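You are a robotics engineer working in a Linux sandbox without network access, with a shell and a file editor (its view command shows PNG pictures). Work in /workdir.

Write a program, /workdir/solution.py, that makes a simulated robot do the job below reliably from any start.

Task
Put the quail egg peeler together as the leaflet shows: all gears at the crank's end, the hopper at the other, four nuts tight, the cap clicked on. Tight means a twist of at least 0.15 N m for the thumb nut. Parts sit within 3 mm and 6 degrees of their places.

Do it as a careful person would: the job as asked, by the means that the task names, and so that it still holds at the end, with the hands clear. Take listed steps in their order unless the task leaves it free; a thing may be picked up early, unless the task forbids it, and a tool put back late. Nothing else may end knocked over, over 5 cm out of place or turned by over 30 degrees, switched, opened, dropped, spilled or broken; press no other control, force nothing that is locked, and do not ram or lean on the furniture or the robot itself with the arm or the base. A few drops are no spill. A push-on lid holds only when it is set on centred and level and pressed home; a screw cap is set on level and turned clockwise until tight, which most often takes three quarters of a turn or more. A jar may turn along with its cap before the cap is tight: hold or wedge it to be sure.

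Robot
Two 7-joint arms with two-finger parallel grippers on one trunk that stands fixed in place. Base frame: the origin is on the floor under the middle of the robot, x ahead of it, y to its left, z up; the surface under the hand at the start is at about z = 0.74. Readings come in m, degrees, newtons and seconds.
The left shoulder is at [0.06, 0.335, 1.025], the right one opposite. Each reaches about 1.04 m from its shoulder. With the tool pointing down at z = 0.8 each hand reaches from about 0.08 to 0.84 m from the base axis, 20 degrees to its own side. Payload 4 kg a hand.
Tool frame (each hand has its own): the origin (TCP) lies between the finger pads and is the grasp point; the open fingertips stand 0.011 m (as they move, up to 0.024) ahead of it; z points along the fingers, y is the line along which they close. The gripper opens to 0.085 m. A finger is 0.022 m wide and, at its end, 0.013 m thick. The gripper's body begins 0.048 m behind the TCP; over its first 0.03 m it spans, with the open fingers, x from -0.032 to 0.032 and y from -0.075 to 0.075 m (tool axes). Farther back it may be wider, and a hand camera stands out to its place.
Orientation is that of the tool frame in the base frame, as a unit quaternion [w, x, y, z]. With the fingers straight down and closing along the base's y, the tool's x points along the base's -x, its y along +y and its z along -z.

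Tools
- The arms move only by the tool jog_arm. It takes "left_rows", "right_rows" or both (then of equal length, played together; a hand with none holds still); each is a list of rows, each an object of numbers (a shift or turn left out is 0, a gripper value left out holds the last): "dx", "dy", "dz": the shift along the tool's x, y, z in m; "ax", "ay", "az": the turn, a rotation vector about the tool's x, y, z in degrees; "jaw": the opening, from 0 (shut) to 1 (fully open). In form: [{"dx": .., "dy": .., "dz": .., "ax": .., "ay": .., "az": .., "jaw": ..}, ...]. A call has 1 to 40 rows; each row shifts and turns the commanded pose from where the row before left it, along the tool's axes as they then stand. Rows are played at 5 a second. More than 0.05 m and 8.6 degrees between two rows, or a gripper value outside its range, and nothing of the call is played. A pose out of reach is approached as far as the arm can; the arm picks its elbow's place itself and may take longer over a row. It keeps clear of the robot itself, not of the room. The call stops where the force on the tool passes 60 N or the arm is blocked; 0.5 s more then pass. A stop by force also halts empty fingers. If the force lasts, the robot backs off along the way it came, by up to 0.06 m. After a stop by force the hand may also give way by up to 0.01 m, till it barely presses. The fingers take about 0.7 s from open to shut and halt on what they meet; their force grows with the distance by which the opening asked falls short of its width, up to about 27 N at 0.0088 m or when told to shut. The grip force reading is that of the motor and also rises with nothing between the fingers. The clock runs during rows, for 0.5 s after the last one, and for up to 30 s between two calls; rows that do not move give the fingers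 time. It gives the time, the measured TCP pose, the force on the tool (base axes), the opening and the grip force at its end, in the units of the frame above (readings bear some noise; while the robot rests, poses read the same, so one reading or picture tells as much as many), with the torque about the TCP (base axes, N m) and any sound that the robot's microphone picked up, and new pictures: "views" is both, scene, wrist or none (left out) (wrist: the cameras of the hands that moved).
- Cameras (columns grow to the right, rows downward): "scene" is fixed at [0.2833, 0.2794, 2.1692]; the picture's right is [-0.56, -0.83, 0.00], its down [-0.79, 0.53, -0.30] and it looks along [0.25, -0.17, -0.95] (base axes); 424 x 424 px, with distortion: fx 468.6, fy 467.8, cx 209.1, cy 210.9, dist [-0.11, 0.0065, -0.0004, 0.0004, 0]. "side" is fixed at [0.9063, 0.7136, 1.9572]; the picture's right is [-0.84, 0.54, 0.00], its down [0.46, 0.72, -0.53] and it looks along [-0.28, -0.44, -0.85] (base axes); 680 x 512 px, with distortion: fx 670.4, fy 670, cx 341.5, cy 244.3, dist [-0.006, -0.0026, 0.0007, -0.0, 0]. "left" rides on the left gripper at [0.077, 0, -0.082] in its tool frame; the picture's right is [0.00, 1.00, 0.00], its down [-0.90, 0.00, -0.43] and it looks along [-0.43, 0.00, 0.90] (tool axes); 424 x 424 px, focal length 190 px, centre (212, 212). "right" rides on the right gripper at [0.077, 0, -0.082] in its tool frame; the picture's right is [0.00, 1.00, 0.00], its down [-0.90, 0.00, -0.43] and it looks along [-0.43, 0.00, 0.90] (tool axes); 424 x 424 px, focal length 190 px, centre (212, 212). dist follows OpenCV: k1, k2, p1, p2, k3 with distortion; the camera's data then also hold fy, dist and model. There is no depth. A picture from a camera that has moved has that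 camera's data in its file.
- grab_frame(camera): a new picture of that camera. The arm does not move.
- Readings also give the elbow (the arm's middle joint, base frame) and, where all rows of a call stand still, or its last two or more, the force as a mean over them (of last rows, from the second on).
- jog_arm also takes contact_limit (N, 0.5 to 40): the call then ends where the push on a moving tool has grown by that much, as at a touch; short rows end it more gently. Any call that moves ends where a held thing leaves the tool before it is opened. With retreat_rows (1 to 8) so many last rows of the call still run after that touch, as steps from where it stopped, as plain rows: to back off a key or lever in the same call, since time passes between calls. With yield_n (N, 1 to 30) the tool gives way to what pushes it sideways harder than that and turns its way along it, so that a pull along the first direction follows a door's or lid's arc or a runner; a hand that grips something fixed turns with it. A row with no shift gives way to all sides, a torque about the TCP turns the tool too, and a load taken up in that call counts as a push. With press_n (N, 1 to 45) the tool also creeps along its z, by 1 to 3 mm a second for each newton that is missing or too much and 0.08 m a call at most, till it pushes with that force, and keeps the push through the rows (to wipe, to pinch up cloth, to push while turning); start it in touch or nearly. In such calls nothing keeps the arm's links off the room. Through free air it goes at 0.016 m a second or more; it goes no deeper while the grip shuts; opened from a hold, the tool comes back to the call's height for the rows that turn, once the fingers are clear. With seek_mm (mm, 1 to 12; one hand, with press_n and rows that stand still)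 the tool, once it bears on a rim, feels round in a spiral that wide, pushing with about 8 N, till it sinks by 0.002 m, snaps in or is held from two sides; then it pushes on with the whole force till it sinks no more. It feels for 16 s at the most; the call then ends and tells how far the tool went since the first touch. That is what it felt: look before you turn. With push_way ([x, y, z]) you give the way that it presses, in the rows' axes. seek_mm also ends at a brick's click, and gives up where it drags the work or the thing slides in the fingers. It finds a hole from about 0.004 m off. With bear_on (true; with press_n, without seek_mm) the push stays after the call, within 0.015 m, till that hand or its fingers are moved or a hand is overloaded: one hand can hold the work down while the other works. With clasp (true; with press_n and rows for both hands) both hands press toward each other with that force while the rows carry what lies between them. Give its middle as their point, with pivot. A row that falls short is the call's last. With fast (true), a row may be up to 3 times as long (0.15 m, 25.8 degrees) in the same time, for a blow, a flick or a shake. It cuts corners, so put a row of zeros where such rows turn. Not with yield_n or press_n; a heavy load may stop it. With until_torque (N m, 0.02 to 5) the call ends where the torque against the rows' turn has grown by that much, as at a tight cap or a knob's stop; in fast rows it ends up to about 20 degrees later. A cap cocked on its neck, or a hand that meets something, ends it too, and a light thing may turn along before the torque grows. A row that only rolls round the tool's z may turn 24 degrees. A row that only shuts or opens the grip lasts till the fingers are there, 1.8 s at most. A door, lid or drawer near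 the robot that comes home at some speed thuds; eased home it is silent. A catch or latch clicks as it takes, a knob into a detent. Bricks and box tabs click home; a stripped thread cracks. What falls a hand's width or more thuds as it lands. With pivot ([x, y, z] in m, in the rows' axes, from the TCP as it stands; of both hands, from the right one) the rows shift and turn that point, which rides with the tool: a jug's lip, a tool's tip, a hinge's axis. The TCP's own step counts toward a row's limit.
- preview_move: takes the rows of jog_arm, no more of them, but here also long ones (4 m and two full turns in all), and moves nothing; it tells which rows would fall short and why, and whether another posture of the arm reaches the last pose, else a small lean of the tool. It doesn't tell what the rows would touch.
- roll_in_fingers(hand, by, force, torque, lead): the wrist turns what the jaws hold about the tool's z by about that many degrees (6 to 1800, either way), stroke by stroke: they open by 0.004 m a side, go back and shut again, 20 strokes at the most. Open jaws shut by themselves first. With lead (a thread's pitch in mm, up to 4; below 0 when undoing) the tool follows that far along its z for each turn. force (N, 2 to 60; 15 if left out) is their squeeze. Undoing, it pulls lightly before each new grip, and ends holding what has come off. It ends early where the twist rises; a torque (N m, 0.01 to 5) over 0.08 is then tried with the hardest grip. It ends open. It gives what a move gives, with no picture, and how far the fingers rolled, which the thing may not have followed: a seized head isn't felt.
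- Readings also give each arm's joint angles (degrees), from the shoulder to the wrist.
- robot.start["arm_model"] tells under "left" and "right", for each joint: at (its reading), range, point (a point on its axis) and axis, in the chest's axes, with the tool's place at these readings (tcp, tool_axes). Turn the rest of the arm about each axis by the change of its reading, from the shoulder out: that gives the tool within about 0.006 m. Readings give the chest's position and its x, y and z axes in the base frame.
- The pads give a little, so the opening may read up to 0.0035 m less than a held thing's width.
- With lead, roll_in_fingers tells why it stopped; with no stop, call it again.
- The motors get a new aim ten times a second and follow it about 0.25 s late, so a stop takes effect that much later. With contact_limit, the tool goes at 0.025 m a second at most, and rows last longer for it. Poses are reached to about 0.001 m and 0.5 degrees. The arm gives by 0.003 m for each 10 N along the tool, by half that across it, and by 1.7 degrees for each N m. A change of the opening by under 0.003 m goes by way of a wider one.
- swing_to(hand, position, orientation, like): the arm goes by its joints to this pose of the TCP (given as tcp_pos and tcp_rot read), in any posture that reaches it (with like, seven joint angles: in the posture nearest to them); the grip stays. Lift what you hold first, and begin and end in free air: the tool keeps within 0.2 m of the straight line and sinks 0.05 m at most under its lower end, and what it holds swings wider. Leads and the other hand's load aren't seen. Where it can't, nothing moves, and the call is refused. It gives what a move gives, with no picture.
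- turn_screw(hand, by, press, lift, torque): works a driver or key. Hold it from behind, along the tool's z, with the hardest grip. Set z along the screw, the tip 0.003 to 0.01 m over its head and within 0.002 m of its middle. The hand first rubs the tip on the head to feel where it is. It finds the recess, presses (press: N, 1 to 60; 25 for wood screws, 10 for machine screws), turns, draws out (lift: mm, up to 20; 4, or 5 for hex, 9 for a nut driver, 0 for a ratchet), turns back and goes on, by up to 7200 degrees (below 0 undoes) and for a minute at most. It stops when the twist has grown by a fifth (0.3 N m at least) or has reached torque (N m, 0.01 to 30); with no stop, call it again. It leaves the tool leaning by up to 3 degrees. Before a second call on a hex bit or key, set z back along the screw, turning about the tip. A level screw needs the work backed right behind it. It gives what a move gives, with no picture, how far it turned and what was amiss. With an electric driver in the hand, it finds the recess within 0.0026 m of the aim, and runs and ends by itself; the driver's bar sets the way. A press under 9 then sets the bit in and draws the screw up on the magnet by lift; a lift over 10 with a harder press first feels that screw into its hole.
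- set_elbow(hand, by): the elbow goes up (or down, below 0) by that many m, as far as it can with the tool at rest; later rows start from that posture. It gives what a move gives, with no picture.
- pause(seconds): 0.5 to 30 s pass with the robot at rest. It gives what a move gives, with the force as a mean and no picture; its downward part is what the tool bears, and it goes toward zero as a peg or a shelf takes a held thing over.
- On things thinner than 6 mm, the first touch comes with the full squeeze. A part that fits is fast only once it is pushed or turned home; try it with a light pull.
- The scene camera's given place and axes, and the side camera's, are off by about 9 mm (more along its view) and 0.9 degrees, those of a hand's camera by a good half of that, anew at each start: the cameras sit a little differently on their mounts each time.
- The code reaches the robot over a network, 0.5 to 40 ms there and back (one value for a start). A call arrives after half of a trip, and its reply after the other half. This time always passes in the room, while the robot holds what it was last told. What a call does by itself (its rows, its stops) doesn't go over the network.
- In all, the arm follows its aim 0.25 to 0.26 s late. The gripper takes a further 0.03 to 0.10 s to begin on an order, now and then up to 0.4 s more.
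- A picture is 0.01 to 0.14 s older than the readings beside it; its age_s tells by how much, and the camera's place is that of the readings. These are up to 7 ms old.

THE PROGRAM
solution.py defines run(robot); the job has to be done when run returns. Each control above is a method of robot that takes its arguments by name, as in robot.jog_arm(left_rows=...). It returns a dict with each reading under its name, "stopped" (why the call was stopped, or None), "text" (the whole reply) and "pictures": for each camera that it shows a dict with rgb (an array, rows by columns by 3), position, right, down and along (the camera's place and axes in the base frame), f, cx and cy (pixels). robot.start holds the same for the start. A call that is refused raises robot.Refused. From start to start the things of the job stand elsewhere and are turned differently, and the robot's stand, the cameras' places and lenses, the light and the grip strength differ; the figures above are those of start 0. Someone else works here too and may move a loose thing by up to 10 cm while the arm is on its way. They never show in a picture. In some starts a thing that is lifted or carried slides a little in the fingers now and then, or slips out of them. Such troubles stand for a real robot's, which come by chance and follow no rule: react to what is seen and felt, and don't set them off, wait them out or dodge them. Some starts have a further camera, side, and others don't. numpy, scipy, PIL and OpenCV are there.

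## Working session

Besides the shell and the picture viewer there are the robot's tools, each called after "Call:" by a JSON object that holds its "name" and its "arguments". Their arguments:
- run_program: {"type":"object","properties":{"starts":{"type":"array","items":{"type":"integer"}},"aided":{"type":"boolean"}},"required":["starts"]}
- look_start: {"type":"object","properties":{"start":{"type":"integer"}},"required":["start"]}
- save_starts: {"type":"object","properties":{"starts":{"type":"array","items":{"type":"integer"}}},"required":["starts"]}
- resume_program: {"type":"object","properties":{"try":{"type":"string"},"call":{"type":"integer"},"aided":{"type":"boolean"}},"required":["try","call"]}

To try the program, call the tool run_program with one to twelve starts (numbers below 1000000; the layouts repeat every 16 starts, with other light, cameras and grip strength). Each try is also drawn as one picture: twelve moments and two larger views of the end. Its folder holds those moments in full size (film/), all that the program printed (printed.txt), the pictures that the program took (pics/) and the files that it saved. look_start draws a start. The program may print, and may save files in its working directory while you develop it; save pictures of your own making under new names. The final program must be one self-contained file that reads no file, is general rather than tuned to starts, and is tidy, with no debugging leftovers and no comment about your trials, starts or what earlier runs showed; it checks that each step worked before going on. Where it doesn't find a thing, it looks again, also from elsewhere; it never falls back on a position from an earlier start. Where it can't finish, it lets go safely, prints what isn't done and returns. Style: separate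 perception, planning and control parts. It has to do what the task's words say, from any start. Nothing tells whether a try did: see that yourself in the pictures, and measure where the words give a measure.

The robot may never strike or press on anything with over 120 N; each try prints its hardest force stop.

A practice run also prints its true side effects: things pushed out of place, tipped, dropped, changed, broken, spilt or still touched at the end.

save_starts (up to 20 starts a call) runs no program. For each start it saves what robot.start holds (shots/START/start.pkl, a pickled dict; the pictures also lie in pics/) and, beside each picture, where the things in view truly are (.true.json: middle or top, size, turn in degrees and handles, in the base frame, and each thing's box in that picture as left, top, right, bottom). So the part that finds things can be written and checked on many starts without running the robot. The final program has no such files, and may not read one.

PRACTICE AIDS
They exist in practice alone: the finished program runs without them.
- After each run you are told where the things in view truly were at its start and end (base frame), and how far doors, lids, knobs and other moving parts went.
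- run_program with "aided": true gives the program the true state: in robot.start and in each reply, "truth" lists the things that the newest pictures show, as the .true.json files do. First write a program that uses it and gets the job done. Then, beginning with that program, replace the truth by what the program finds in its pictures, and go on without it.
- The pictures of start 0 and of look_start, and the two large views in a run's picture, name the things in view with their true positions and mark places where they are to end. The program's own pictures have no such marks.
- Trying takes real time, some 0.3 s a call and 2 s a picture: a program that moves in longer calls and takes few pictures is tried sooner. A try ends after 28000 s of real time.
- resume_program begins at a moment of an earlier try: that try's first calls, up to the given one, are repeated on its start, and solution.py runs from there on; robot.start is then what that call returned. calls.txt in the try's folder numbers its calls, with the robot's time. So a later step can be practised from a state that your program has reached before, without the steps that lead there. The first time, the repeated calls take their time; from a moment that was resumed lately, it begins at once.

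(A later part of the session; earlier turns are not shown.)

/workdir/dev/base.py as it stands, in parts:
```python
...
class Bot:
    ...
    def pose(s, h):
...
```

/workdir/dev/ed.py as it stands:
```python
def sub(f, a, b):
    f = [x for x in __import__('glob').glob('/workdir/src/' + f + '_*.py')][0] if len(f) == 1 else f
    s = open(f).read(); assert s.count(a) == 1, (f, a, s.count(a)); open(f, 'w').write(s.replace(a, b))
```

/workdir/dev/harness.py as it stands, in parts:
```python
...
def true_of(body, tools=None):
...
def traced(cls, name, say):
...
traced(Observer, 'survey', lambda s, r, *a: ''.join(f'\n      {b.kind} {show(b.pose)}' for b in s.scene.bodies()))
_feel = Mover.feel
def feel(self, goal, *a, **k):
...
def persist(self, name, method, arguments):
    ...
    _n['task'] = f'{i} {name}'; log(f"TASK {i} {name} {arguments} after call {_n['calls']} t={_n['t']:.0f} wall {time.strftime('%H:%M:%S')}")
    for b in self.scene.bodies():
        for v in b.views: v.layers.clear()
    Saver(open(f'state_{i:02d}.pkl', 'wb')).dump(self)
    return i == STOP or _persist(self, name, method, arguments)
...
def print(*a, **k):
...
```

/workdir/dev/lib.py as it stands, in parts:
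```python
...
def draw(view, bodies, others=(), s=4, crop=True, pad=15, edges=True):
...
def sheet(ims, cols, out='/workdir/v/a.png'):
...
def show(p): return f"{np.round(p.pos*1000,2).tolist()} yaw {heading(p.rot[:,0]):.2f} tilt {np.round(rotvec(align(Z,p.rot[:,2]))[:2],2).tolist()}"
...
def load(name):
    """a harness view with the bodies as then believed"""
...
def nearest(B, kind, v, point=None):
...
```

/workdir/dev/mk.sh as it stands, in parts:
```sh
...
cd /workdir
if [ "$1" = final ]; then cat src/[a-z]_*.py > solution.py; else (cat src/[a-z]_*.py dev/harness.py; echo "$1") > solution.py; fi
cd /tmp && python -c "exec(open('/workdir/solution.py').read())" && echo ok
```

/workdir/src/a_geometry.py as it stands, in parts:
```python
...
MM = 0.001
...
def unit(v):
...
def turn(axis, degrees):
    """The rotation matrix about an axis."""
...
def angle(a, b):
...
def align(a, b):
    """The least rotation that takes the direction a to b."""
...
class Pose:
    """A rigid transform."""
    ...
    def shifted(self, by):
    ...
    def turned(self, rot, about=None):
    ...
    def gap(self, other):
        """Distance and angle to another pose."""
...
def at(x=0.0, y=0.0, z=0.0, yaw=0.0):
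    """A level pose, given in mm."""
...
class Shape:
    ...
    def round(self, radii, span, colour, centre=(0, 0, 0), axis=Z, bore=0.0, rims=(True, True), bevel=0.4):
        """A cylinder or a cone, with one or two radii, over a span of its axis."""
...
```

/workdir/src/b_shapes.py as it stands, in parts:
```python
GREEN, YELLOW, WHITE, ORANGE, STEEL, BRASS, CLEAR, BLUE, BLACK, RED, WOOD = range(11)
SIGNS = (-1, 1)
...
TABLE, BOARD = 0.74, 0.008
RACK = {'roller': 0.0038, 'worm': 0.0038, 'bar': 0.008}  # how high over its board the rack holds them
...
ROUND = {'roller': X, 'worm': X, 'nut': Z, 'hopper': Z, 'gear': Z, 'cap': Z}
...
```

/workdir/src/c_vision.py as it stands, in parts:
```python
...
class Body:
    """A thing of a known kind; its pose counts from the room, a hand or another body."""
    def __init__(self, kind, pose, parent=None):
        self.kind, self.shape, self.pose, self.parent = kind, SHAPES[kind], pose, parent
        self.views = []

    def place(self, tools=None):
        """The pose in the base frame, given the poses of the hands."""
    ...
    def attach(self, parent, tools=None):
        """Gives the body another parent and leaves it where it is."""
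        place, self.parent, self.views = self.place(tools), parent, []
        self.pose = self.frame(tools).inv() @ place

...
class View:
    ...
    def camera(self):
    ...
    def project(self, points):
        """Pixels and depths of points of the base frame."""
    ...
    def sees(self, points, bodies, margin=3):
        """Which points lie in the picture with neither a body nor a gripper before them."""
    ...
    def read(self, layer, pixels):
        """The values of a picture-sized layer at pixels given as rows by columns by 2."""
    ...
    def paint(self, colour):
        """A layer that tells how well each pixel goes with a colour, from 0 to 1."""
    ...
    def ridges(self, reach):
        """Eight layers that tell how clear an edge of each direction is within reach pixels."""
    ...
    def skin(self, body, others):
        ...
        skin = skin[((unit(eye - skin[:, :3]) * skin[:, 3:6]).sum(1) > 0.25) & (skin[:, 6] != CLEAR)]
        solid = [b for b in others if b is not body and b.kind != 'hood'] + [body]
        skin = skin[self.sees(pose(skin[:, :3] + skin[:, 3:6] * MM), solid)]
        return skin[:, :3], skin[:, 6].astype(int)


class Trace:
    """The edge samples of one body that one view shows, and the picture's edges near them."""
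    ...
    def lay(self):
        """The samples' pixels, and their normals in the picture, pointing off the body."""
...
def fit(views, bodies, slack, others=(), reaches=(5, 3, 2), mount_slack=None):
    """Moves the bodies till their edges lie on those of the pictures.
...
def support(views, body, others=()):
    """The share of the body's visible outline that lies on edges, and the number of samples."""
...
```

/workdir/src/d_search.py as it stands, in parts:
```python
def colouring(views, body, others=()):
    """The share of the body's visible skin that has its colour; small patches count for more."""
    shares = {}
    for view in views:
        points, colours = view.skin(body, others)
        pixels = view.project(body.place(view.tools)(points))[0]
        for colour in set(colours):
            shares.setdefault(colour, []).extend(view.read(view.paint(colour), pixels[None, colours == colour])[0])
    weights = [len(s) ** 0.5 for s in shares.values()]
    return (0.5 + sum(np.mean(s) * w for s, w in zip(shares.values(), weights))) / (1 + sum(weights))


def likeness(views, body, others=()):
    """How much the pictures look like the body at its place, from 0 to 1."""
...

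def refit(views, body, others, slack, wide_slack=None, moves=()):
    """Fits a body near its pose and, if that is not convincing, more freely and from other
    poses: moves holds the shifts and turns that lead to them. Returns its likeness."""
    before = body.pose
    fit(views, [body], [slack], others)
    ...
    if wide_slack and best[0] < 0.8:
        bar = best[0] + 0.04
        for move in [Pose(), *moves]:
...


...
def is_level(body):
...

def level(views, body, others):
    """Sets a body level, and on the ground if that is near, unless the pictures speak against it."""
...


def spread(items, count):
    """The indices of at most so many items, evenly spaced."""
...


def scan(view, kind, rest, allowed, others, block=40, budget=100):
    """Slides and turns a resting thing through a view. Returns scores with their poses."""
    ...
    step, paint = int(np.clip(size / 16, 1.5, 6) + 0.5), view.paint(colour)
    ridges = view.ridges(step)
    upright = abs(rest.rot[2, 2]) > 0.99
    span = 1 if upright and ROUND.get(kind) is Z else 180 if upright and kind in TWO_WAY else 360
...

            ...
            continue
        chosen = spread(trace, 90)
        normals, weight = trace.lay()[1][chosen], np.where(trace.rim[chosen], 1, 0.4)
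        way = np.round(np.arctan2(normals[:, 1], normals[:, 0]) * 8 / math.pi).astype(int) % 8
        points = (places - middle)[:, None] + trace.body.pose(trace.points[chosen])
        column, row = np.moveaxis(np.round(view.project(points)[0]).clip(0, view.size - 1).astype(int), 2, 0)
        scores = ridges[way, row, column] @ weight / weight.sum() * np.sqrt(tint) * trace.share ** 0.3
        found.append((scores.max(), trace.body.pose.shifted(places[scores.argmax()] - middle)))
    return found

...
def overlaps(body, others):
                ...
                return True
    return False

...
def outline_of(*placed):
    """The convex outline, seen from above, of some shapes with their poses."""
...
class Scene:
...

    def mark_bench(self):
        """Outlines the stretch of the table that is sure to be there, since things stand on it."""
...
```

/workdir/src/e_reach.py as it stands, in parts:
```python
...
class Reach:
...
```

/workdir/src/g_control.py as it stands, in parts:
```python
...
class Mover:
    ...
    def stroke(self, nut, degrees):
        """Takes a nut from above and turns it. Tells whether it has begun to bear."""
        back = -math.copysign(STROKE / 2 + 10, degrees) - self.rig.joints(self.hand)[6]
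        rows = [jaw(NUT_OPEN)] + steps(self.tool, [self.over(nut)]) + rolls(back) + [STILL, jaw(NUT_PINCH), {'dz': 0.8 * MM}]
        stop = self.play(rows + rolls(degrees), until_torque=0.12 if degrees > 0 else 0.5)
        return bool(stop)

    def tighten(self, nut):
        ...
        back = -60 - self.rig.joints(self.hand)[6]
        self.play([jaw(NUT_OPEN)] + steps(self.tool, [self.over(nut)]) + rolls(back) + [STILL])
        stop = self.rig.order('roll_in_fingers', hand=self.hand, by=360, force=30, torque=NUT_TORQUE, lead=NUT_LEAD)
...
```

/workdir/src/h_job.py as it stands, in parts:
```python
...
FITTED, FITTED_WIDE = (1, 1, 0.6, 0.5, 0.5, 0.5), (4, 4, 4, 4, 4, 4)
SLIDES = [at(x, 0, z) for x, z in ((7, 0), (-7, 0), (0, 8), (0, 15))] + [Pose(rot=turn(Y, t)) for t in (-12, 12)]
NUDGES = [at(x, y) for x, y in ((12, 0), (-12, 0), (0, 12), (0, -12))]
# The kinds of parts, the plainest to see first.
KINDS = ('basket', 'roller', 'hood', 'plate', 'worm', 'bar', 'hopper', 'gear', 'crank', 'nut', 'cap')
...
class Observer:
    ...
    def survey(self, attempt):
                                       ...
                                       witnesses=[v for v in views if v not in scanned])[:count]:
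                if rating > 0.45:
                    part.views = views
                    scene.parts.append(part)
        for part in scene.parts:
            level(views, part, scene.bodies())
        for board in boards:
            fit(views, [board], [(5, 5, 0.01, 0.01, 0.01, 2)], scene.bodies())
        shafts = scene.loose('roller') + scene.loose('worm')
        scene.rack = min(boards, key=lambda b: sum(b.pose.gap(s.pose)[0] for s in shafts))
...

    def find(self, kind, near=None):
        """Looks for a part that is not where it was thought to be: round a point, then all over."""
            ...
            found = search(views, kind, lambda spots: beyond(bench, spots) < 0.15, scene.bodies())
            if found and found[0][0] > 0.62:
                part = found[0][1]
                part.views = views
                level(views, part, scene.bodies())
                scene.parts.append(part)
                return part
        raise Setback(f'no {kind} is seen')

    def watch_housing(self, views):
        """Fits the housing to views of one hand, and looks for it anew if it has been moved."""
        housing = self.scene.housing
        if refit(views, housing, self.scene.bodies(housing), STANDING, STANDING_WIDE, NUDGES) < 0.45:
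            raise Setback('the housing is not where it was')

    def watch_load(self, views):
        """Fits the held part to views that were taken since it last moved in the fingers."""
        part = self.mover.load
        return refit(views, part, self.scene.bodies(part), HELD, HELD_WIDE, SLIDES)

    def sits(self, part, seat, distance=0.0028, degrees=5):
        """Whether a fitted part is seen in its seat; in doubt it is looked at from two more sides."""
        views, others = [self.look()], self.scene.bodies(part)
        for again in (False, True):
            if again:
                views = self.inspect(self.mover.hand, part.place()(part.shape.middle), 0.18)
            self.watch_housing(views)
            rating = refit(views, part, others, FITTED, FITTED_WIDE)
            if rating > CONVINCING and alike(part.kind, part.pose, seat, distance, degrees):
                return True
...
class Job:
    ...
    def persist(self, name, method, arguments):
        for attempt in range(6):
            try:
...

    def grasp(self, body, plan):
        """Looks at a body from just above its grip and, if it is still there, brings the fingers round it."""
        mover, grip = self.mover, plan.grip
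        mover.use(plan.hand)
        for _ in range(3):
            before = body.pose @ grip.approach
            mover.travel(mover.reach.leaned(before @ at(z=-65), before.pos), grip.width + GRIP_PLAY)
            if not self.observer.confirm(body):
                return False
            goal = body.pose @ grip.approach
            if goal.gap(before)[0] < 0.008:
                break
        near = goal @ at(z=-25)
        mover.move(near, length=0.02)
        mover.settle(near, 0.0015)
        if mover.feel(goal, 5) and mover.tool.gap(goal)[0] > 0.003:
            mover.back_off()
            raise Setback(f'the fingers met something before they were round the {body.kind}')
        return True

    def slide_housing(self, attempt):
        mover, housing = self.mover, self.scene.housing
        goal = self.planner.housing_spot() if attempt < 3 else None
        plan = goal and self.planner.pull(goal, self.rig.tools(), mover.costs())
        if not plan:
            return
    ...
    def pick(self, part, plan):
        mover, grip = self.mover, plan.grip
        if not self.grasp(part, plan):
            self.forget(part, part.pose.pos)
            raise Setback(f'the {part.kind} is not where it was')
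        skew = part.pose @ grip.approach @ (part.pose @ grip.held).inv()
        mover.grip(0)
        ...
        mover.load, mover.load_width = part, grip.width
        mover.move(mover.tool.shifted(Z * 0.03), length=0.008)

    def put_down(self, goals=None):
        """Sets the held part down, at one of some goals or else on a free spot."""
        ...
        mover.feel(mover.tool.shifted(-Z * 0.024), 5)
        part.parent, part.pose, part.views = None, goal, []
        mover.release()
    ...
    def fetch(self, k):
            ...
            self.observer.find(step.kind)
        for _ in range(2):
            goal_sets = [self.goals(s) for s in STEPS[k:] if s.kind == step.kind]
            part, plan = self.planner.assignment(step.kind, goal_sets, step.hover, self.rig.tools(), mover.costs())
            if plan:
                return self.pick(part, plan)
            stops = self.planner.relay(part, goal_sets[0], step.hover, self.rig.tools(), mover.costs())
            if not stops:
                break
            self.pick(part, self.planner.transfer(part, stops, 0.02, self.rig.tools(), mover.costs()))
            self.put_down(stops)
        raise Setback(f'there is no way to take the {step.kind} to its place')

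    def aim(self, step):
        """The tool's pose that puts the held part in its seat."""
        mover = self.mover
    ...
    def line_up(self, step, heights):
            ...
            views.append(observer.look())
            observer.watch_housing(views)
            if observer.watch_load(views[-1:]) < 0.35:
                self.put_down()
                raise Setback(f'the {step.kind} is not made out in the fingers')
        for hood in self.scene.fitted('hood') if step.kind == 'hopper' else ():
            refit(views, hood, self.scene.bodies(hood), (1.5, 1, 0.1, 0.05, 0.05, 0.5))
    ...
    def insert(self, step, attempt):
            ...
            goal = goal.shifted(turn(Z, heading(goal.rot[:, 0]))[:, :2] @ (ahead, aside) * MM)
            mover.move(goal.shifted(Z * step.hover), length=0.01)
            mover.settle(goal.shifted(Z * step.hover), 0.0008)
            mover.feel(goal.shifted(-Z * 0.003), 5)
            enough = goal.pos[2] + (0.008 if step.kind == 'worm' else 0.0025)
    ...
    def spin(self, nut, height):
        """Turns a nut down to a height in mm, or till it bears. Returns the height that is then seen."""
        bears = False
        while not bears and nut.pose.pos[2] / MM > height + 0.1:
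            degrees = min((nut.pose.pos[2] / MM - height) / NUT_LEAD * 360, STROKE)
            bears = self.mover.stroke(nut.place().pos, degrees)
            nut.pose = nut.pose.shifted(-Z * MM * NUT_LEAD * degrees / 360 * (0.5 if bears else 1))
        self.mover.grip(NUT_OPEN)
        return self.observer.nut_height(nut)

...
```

View /workdir/v/a.png

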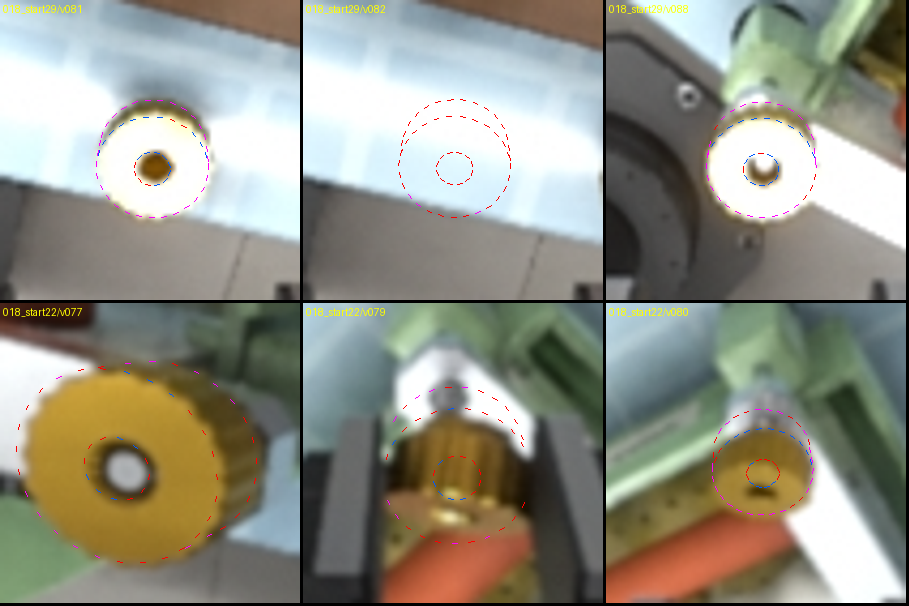

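```bash
cd /workdir; python - <<'E'
exec(open('dev/ed.py').read())
# glare and the hood
sub('c', '''        solid = [b for b in others if b is not body and b.kind != 'hood'] + [body]
        skin = skin[self.sees(pose(skin[:, :3] + skin[:, 3:6] * MM), solid)]
''', '''        skin = skin[self.sees(pose(skin[:, :3] + skin[:, 3:6] * MM), [body] + [b for b in others if b is not body])]
''')
sub('d', '''        for colour in set(colours):
            shares.setdefault(colour, []).extend(view.read(view.paint(colour), pixels[None, colours == colour])[0])
''', '''        for colour in set(colours):
            spots = pixels[None, colours == colour]
            glare = (view.read(view.image, spots)[0].min(1) > 225) * (0.8 if colour == BRASS else 0.5)
            shares.setdefault(colour, []).extend(np.maximum(view.read(view.paint(colour), spots)[0], glare))
''')
sub('d', '''def refit(views, body, others, slack, wide_slack=None, moves=()):
    """Fits a body near its pose and, if that is not convincing, more freely and from other
    poses: moves holds the shifts and turns that lead to them. Returns its likeness."""
''', '''def refit(views, body, others, slack, wide_slack=None, moves=(), margin=0.05):
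    """Fits a body near its pose and, if that is not convincing, more freely and from the other
    poses to which some moves lead; these must be better by a margin. Returns its likeness."""
''')
sub('d', "bar = best[0] + 0.04", "bar = best[0] + margin")
s = open('src/d_search.py').read()
a, b = s.index('def level('), s.index('def spread(')
s = s[:a] + '''def level(views, body, scene):
    """Sets a body level, and on its ground if that is near, unless the pictures speak against it."""
    if ROUND.get(body.kind) is X:
        axis = body.pose.rot[:, 0]
        across = unit(np.cross(Z, axis))
        body.pose = Pose(body.pose.pos, np.c_[axis, across, np.cross(axis, across)])
    others, free, middle = scene.bodies(), body.pose, body.pose(body.shape.middle)
    if angle(free.rot[:, 2], Z) < 12:
        rating, edge = likeness(views, body, others), scene.off_boards(middle)
        body.pose = free.turned(align(free.rot[:, 2], Z), middle)
        heights = [BOARD + RACK.get(body.kind, 0), BOARD] * int(edge < 0.01) + [0] * int(edge > -0.01)
        drops = [TABLE + height - body.pose(body.shape.points)[:, 2].min() for height in heights]
        drop = drops[0] if edge < -0.01 and abs(drops[0]) < 0.006 else min(drops, key=abs)
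        body.pose = body.pose.shifted(Z * drop * (abs(drop) < 0.006))
        fit(views, [body], [(3, 3, 0.01 if abs(drop) < 0.006 else 2, 0.001, 0.001, 3)], others)
        if likeness(views, body, others) < rating - (0.03 if abs(edge) < 0.6 * body.shape.radius else 0.12):
            body.pose = free


def orient(views, body, others):
    """Tries a round body with its axis pointing every way. Returns the best likeness."""
    middle, best = body.pose(body.shape.middle), (0.0, body.pose)
    for tilt, count in ((0, 1), (28, 6), (56, 10), (90, 12), (135, 6), (180, 1)):
        for way in np.arange(count) * 360 / count:
            rot = turn(turn(Z, way) @ X, tilt)
            body.pose = Pose(middle - rot @ body.shape.middle, rot)
            fit(views, [body], [(4, 4, 4, 10, 10, 10)], others, reaches=(6, 3, 2))
            best = max(best, (likeness(views, body, others), body.pose), key=lambda option: option[0])
    rating, body.pose = best
    return rating


''' + s[b:]
open('src/d_search.py', 'w').write(s)
sub('d', '''def scan(view''', '''def edge_scores(trace, shifts, reach):
    """How well a trace lies on the picture's edges, within reach pixels, for each of some shifts of its body."""
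    view, chosen = trace.view, spread(trace, 90)
    normals, weight = trace.lay()[1][chosen], np.where(trace.rim[chosen], 1, 0.4)
    way = np.round(np.arctan2(normals[:, 1], normals[:, 0]) * 8 / math.pi).astype(int) % 8
    points = shifts[:, None] + trace.body.pose(trace.points[chosen])
    column, row = np.moveaxis(np.round(view.project(points)[0]).clip(0, view.size - 1).astype(int), 2, 0)
    return view.ridges(reach)[way, row, column] @ weight / weight.sum()


def chase(views, body, others):
    """Finds a body that has been shifted over the table, and perhaps turned. Returns its likeness."""
    start, shifts, options = body.pose, np.mgrid[-0.12:0.121:0.003, -0.12:0.121:0.003, :1].reshape(3, -1).T, []
    for yaw in range(-24, 25, 4):
        body.pose = start.turned(turn(Z, yaw))
        traces = [Trace(view, body, others) for view in views]
        scores = sum((edge_scores(trace, shifts, 2) for trace in traces if len(trace)), np.zeros(len(shifts)))
        for _ in range(3):
            options.append((scores.max(), body.pose.shifted(shifts[scores.argmax()])))
            scores[np.linalg.norm(shifts - shifts[scores.argmax()], axis=1) < 0.012] = 0
    best = 0.0, start
    for _, body.pose in sorted(options, key=lambda option: -option[0])[:14]:
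        fit(views, [body], [(8, 8, 0.3, 0.05, 0.05, 6)], others, reaches=(8, 5, 3, 2))
        best = max(best, (likeness(views, body, others), body.pose), key=lambda option: option[0])
    rating, body.pose = best
    return rating


def scan(view''')
sub('d', '''    ridges = view.ridges(step)
''', '')
sub('d', '''        chosen = spread(trace, 90)
        normals, weight = trace.lay()[1][chosen], np.where(trace.rim[chosen], 1, 0.4)
        way = np.round(np.arctan2(normals[:, 1], normals[:, 0]) * 8 / math.pi).astype(int) % 8
        points = (places - middle)[:, None] + trace.body.pose(trace.points[chosen])
        column, row = np.moveaxis(np.round(view.project(points)[0]).clip(0, view.size - 1).astype(int), 2, 0)
        scores = ridges[way, row, column] @ weight / weight.sum() * np.sqrt(tint) * trace.share ** 0.3
''', '''        scores = edge_scores(trace, places - middle, step) * np.sqrt(tint) * trace.share ** 0.3
''')
sub('d', '''    def mark_bench(self):''', '''    def off_boards(self, point):
        """How far a point lies outside the nearer board (below 0: over it)."""
        return min(beyond(outline_of((b.shape, b.pose)), point) for b in self.boards)

    def mark_bench(self):''')
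E
cat > dev/t18.py <<'E'
exec(open('/workdir/dev/lib.py').read())
rng = np.random.default_rng(0)
# chase test on view pairs
for run, ns in (('018_start29', ('v032', 'v033')), ('018_start29', ('v089', 'v090')), ('018_start22', ('v018', 'v019'))):
    V = [load(f'{run}/{n}')[0] for n in ns]; B = load(f'{run}/{ns[-1]}')[1]; h = B[0]; true = h.pose
    for i in range(4):
        d = turn(Z, rng.uniform(0, 360)) @ X * rng.uniform(.03, .1); h.pose = true.shifted(d).turned(turn(Z, rng.uniform(-15, 15)))
        t0 = time.time(); r = chase(V, h, B[1:]); print(run, ns, np.round(d * 1000), f'{r:.2f}', np.round(h.pose.gap(true), 4), f'{time.time()-t0:.1f}s')
for n in ['018_start22/v091', '018_start29/v122', '018_start29/v110']:
    v, B = load(n); print(n, likeness([v], B[0], B), support([v], B[0], B), colouring([v], B[0], B))
for n in ['018_start29/v081', '018_start29/v088']:
    v, B = load(n); b = nearest(B, 'nut', v); print(n, likeness([v], b, B))
v, B = load('018_start22/v077'); b = nearest(B, 'nut', v, (.41, -.04, .74)); t0 = time.time(); print(orient([v], b, B), show(b.pose), time.time() - t0)
E
OMP_NUM_THREADS=1 python dev/t18.py
```

```text
018_start29 ('v032', 'v033') [-32. -37.   0.] 0.79 [0.0007 0.0464] 7.1s
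018_start29 ('v032', 'v033') [86.  9.  0.] 0.79 [0.0007 0.0468] 5.8s
018_start29 ('v032', 'v033') [-64. -50.   0.] 0.79 [0.0007 0.0472] 5.2s
018_start29 ('v032', 'v033') [ 80. -35.   0.] 0.79 [0.0007 0.0473] 5.7s
018_start29 ('v089', 'v090') [ 20. -25.   0.] 0.75 [0.0004 0.0474] 5.9s
018_start29 ('v089', 'v090') [41. 81.  0.] 0.75 [0.0004 0.0495] 6.9s
018_start29 ('v089', 'v090') [-18.  57.   0.] 0.75 [0.0004 0.046 ] 6.3s
018_start29 ('v089', 'v090') [55. 54.  0.] 0.75 [0.0004 0.0483] 6.2s
018_start22 ('v018', 'v019') [-43. -38.   0.] 0.81 [0.0004 0.0148] 9.4s
018_start22 ('v018', 'v019') [77. -9.  0.] 0.81 [0.0004 0.0141] 9.3s
018_start22 ('v018', 'v019') [-22. -53.   0.] 0.81 [0.0004 0.0141] 8.8s
018_start22 ('v018', 'v019') [-12. -66.   0.] 0.81 [0.0004 0.0123] 7.9s
018_start22/v091 0.5620415875587792 (np.float64(0.7774581077038681), np.float64(174.4)) 0.7061805506379522
018_start29/v122 0.3720533907771089 (np.float64(0.7492203115696378), np.float64(42.2)) 0.8553124171187437
018_start29/v110 0.5627538400176414 (np.float64(0.7886631994997169), np.float64(107.20000000000002)) 0.8215412665587285
018_start29/v081 0.7536048719412278
018_start29/v088 0.662630888132744
0.7924893820093996 [413.28, -42.61, 743.03] yaw 12.02 tilt [-4.79, -49.95] 0.954200267791748
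```

```bash
cd /workdir; python - <<'E'
exec(open('dev/ed.py').read())
s = open('src/d_search.py').read()
a, b = s.index('def orient('), s.index('def spread(')
s = s[:a] + s[b:]
open('src/d_search.py', 'w').write(s)
sub('d', '''            body.pose = free

''', '''            body.pose = free
    drop = min((TABLE + height - body.pose(body.shape.points)[:, 2].min() for height in (0, BOARD)), key=abs)
    if not is_level(body) and abs(drop) < 0.004:
        sight = middle - views[-1].camera.pos
        body.pose = body.pose.shifted(sight * drop / sight[2])

''')
sub('c', '''        self.views = []
''', '')
sub('c', "place, self.parent, self.views = self.place(tools), parent, []", "place, self.parent = self.place(tools), parent")
sub('g', '''        """Takes a nut from above and turns it. Tells whether it has begun to bear."""''', '''        """Takes a nut from above, so lightly that the fingers slip when it bears, and turns it."""''')
sub('g', '''        rows = [jaw(NUT_OPEN)] + steps(self.tool, [self.over(nut)]) + rolls(back) + [STILL, jaw(NUT_PINCH), {'dz': 0.8 * MM}]
        stop = self.play(rows + rolls(degrees), until_torque=0.12 if degrees > 0 else 0.5)
        return bool(stop)
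''', '''        rows = steps(self.tool, [self.over(nut)]) + rolls(back) + [STILL, jaw(NUT_PINCH)]
        self.play(rows + rolls(degrees) + [STILL, jaw(NUT_OPEN)])
''')
sub('g', "self.play([jaw(NUT_OPEN)] + steps(self.tool, [self.over(nut)])", "self.play(steps(self.tool, [self.over(nut)])")
sub('h', '''        """Turns a nut down to a height in mm, or till it bears. Returns the height that is then seen."""
        bears = False
        while not bears and nut.pose.pos[2] / MM > height + 0.1:
            degrees = min((nut.pose.pos[2] / MM - height) / NUT_LEAD * 360, STROKE)
            bears = self.mover.stroke(nut.place().pos, degrees)
            nut.pose = nut.pose.shifted(-Z * MM * NUT_LEAD * degrees / 360 * (0.5 if bears else 1))
        self.mover.grip(NUT_OPEN)
''', '''        """Turns a nut down to a height in mm. Returns the height that is then seen."""
        while nut.pose.pos[2] / MM > height + 0.1:
            degrees = min((nut.pose.pos[2] / MM - height) / NUT_LEAD * 360, STROKE)
            self.mover.stroke(nut.place().pos, degrees)
            nut.pose = nut.pose.shifted(-Z * MM * NUT_LEAD * degrees / 360)
''')
sub('h', '''SLIDES = [at(x, 0, z) for x, z in ((7, 0), (-7, 0), (0, 8), (0, 15))] + [Pose(rot=turn(Y, t)) for t in (-12, 12)]
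NUDGES = [at(x, y) for x, y in ((12, 0), (-12, 0), (0, 12), (0, -12))]
''', '''LEANING, LEANING_WIDE = (2, 2, 2, 4, 4, 4), (4, 4, 4, 10, 10, 10)
# The moves that lead to the poses from which a fit begins anew.
SLIDES = ([at(x, 0, z) for x, z in ((7, 0), (-7, 0), (0, 8), (0, 15))]
          + [Pose(rot=turn(Y, t * way)) for t in (12, 26, 45) for way in SIGNS])
NUDGES = [at(x, y) for x, y in ((12, 0), (-12, 0), (0, 12), (0, -12))]
TUMBLES = [Pose(rot=turn(turn(Z, 360 * k / count) @ X, tilt))
           for tilt, count in ((28, 6), (56, 10), (90, 12), (135, 6), (180, 1)) for k in range(count)]
''')
s = open('src/h_job.py').read()
a, b = s.index('                if rating > 0.45:\n                    part.views'), s.index('        shafts = scene.loose')
s = s[:a] + '''                if rating > 0.45:
                    scene.parts.append(part)
        for board in boards:
            fit(views, [board], [(5, 5, 0.01, 0.01, 0.01, 2)], scene.bodies())
        for part in scene.parts:
            self.refine(views, part)
''' + s[b:]
a, b = s.index('        for view in views:\n            view.layers.clear()'), s.index('    def find(')
s = s[:a] + '''
    def refine(self, views, body):
        """Fits a loose body; a small one may lie any way up. Returns its likeness."""
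        others, slack = self.scene.bodies(body), STANDING if is_level(body) else LEANING
        if body.kind in SMALL:
            refit(views, body, others, slack, LEANING_WIDE, NUDGES + TUMBLES)
        else:
            refit(views, body, others, slack, STANDING_WIDE if is_level(body) else LEANING_WIDE, NUDGES)
        level(views, body, self.scene)
        return likeness(views, body, others)

''' + s[b:]
s = s.replace('''            if found and found[0][0] > 0.62:
                part = found[0][1]
                part.views = views
                level(views, part, scene.bodies())
                scene.parts.append(part)
                return part
''', '''            for rating, part in found[:2]:
                if rating > 0.4 and self.refine(views, part) > 0.62:
                    scene.parts.append(part)
                    return part
''')
a, b = s.index('    def watch_housing('), s.index('    def watch_load(')
s = s[:a] + '''    def watch_housing(self, views):
        """Fits the housing to views of one hand. If they leave doubt, the hand goes to look for it
        from farther off. Tells whether the hand could stay where it was."""
        housing, others = self.scene.housing, self.scene.bodies(self.scene.housing)
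        before = housing.pose
        fit(views, [housing], [STANDING], others)
        share, count = support(views, housing, others)
        if share > 0.62 and count > 30:
            return True
        housing.pose = before
        for distance in (0.29, 0.36):
            views = self.inspect(self.mover.hand, before.pos + Z * 0.04, distance)
            if refit(views, housing, others, STANDING) > 0.6 or chase(views, housing, others) > CONVINCING:
                return False
            housing.pose = before
        raise Setback('the housing is not seen')

''' + s[b:]
s = s.replace("rating = refit(views, part, others, FITTED, FITTED_WIDE)\n            if rating > CONVINCING", "rating = refit(views, part, others, FITTED, FITTED_WIDE, margin=0.12)\n            if rating > CONVINCING")
s = s.replace("        part.views = views\n        return False", "        return False")
s = s.replace("part.parent, part.pose, part.views = None, goal, []", "part.parent, part.pose = None, goal")
a, b = s.index('    def grasp('), s.index('    def slide_housing(')
s = s[:a] + '''    def grasp(self, body, plan):
        """Looks at a body from just above its grip and, if the plan still holds, brings the fingers round it."""
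        mover, grip, before = self.mover, plan.grip, body.pose @ plan.grip.approach
        mover.use(plan.hand)
        mover.travel(mover.reach.leaned(before @ at(z=-65), before.pos), grip.width + GRIP_PLAY)
        views = [self.observer.look()]
        if body is self.scene.housing:
            if not self.observer.watch_housing(views):
                return False
        elif self.observer.refine(views, body) < CONVINCING:
            self.forget(body, body.pose.pos)
            raise Setback(f'the {body.kind} is not where it was')
        goal = body.pose @ grip.approach
        shift, turned = goal.gap(before)
        if shift > 0.008 or turned > 5:
            return False
        near = goal @ at(z=-25)
        mover.move(near, length=0.02)
        mover.settle(near, 0.0015)
        if mover.feel(goal, 5) and mover.tool.gap(goal)[0] > 0.003:
            mover.back_off()
            raise Setback(f'the fingers met something before they were round the {body.kind}')
        return True

''' + s[b:]
s = s.replace('''        if not self.grasp(part, plan):
            self.forget(part, part.pose.pos)
            raise Setback(f'the {part.kind} is not where it was')
''', '''        if not self.grasp(part, plan):
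            return False
''')
s = s.replace('''        mover.move(mover.tool.shifted(Z * 0.03), length=0.008)
''', '''        mover.move(mover.tool.shifted(Z * 0.03), length=0.008)
        return True
''')
s = s.replace('''        for _ in range(2):
            goal_sets''', '''        for _ in range(5):
            goal_sets''')
s = s.replace('''            if plan:
                return self.pick(part, plan)
            stops = self.planner.relay(part, goal_sets[0], step.hover, self.rig.tools(), mover.costs())
            if not stops:
                break
            self.pick(part, self.planner.transfer(part, stops, 0.02, self.rig.tools(), mover.costs()))
            self.put_down(stops)
        raise''', '''            if plan:
                if self.pick(part, plan):
                    return
                continue
            stops = self.planner.relay(part, goal_sets[0], step.hover, self.rig.tools(), mover.costs())
            if not stops:
                break
            if self.pick(part, self.planner.transfer(part, stops, 0.02, self.rig.tools(), mover.costs())):
                self.put_down(stops)
        self.forget(part, part.pose.pos)
        raise''')
s = s.replace('''            observer.watch_housing(views)
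            if observer.watch_load(views[-1:]) < 0.35:
                self.put_down()
                raise Setback(f'the {step.kind} is not made out in the fingers')
''', '''            if observer.watch_load(views[-1:]) < 0.5:
                self.put_down()
                raise Setback(f'the {step.kind} is not made out in the fingers')
            if not observer.watch_housing(views):
                return self.aim(step)
''')
s = s.replace('''            mover.move(goal.shifted(Z * step.hover), length=0.01)
            mover.settle(goal.shifted(Z * step.hover), 0.0008)
''', '''            above = goal.shifted(Z * step.hover)
            if mover.tool.gap(above)[0] > 0.01:
                mover.travel(above)
            mover.settle(above, 0.0008)
''')
s = s.replace("            mover.move(goal.shifted(Z * step.hover), length=0.01)\n", "            mover.move(above, length=0.01)\n")
s = s.replace("for attempt in range(6):", "for attempt in range(8):")
open('src/h_job.py', 'w').write(s)
sub('dev/harness.py', '''    for b in self.scene.bodies():
        for v in b.views: v.layers.clear()
''', '')
sub('dev/harness.py', '''_feel = Mover.feel''', '''traced(Observer, 'watch_housing', lambda s, r, v: f'{r} {np.round(support(v, s.scene.housing, s.scene.bodies()), 2)} {show(s.scene.housing.pose)} {true_of(s.scene.housing)}')
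traced(Observer, 'refine', lambda s, r, v, b: f'{b.kind} {r:.2f} {show(b.pose)} {true_of(b)}')
_feel = Mover.feel''')
E
cat > dev/t19.py <<'E'
exec(open('/workdir/dev/lib.py').read())
run = sys.argv[1]
v, B = load(f'{run}/v017'); V = [load(f'{run}/v{n:03d}')[0] for n in (1, 2, 3, 4, 9, 10, 15, 16)]
for x in V: x.mounts = v.mounts
sc = Scene(); sc.housing = B[0]; sc.boards = B[1:3]; sc.parts = B[3:]; o = Observer(sc, None, None)
for b in sc.parts:
    t0 = time.time(); r = o.refine(V, b); print(b.kind, f'{r:.2f}', show(b.pose), f'{time.time()-t0:.1f}')
E
OMP_NUM_THREADS=1 python dev/t19.py 018_start22;  OMP_NUM_THREADS=1 python dev/t19.py 018_start32 | grep -E "basket|nut|cap"
```

```text
basket 0.76 [518.27, 455.55, 748.0] yaw 91.49 tilt [-0.0, 0.0] 2.7
roller 0.83 [577.74, -136.46, 766.0] yaw -90.59 tilt [0.0, -0.0] 1.1
roller 0.80 [623.83, -136.92, 766.0] yaw -90.61 tilt [0.0, -0.0] 0.9
hood 0.79 [659.9, 458.68, 748.0] yaw -88.69 tilt [0.0, 0.0] 3.2
plate 0.83 [724.77, -199.86, 748.0] yaw 89.52 tilt [0.0, 0.0] 0.9
plate 0.79 [725.91, -76.08, 748.0] yaw 89.59 tilt [0.0, 0.0] 0.9
worm 0.83 [669.88, -137.78, 766.0] yaw -90.30 tilt [0.0, 0.0] 0.8
bar 0.91 [532.26, -136.16, 756.0] yaw 89.44 tilt [0.0, 0.0] 0.8
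bar 0.86 [488.16, -135.76, 756.0] yaw 89.46 tilt [0.0, 0.0] 0.7
hopper 0.62 [674.71, 308.28, 748.0] yaw 1.94 tilt [0.0, 0.0] 2.5
gear 0.69 [558.59, 319.5, 748.0] yaw 8.25 tilt [0.0, 0.0] 2.8
crank 0.85 [400.5, 424.69, 748.0] yaw 37.58 tilt [0.0, -0.0] 0.7
nut 0.83 [419.3, -207.82, 748.0] yaw -0.18 tilt [0.0, 0.0] 0.7
nut 0.75 [421.42, -88.07, 748.0] yaw -0.46 tilt [0.0, 0.0] 7.9
nut 0.80 [440.14, -165.19, 748.0] yaw 0.71 tilt [0.0, 0.0] 0.6
nut 0.73 [415.29, -40.59, 746.64] yaw 5.72 tilt [-1.72, -51.92] 11.9
cap 0.78 [467.86, 356.28, 765.92] yaw 120.18 tilt [-19.77, -161.59] 9.0
basket 0.67 [583.43, 377.58, 741.27] yaw 90.32 tilt [0.0, -0.0] 2.8
nut 0.90 [450.51, -401.22, 740.0] yaw -0.08 tilt [0.0, 0.0] 0.8
nut 0.72 [454.62, -89.25, 740.0] yaw 0.67 tilt [0.0, 0.0] 12.1
nut 0.77 [474.03, -244.78, 748.0] yaw -3.22 tilt [0.0, 0.0] 11.5
nut 0.82 [494.31, -286.43, 748.0] yaw 0.11 tilt [0.0, 0.0] 0.4
cap 0.74 [589.93, 220.34, 765.85] yaw 116.12 tilt [154.44, 38.22] 8.9
```

```bash
cd /workdir; cat > dev/t20.py <<'E'
exec(open('/workdir/dev/lib.py').read())
ims = []
for run in ('018_start22', '018_start29'):
    v, B = load(f'{run}/v020'); cap = [b for b in B if b.kind == 'cap'][0]
    C = []
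    for f in sorted(glob.glob(f'/workdir/runs/{run}/v*.pkl'))[15:]:
        v, B2 = load(run + '/' + f[-8:-4]); p, d = v.project(cap.pose(cap.shape.middle))
        if v.sees(cap.pose(cap.shape.middle)[None], [], 25)[0]: C.append((d, v, p, B2))
    for d, v, p, B2 in sorted(C, key=lambda c: c[0])[:3]:
        c = Body('cap', cap.pose); fit([v], [c], [STANDING], []); p = p.astype(int); print(v.name, d, support([v], c), colouring([v], c))
        box = (p[0]-20, p[1]-20, p[0]+20, p[1]+20); ims += [draw(v, [c], [], s=240, crop=box, edges=False), draw(v, [c], [], s=240, crop=box)]
sheet(ims, 4)
E
OMP_NUM_THREADS=1 python dev/t20.py
```

```text
018_start22/v020 0.1501502278509512 (np.float64(0.8195026939740423), np.float64(37.4)) 0.8075941127938323
018_start22/v080 0.20460185919767165 (np.float64(0.8436286730053486), np.float64(37.8)) 0.8393424658726761
018_start22/v039 0.23941570898356973 (np.float64(0.893228170683431), np.float64(38.4)) 0.8126173039207121
018_start29/v094 0.14157202016008974 (np.float64(0.7930020941516478), np.float64(37.4)) 0.9152395764007314
018_start29/v093 0.1470305014998559 (np.float64(0.8488318482231442), np.float64(37.4)) 0.8872930175241658
018_start29/v092 0.1553789925362963 (np.float64(0.7978473224539108), np.float64(37.4)) 0.7799774355461232
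```

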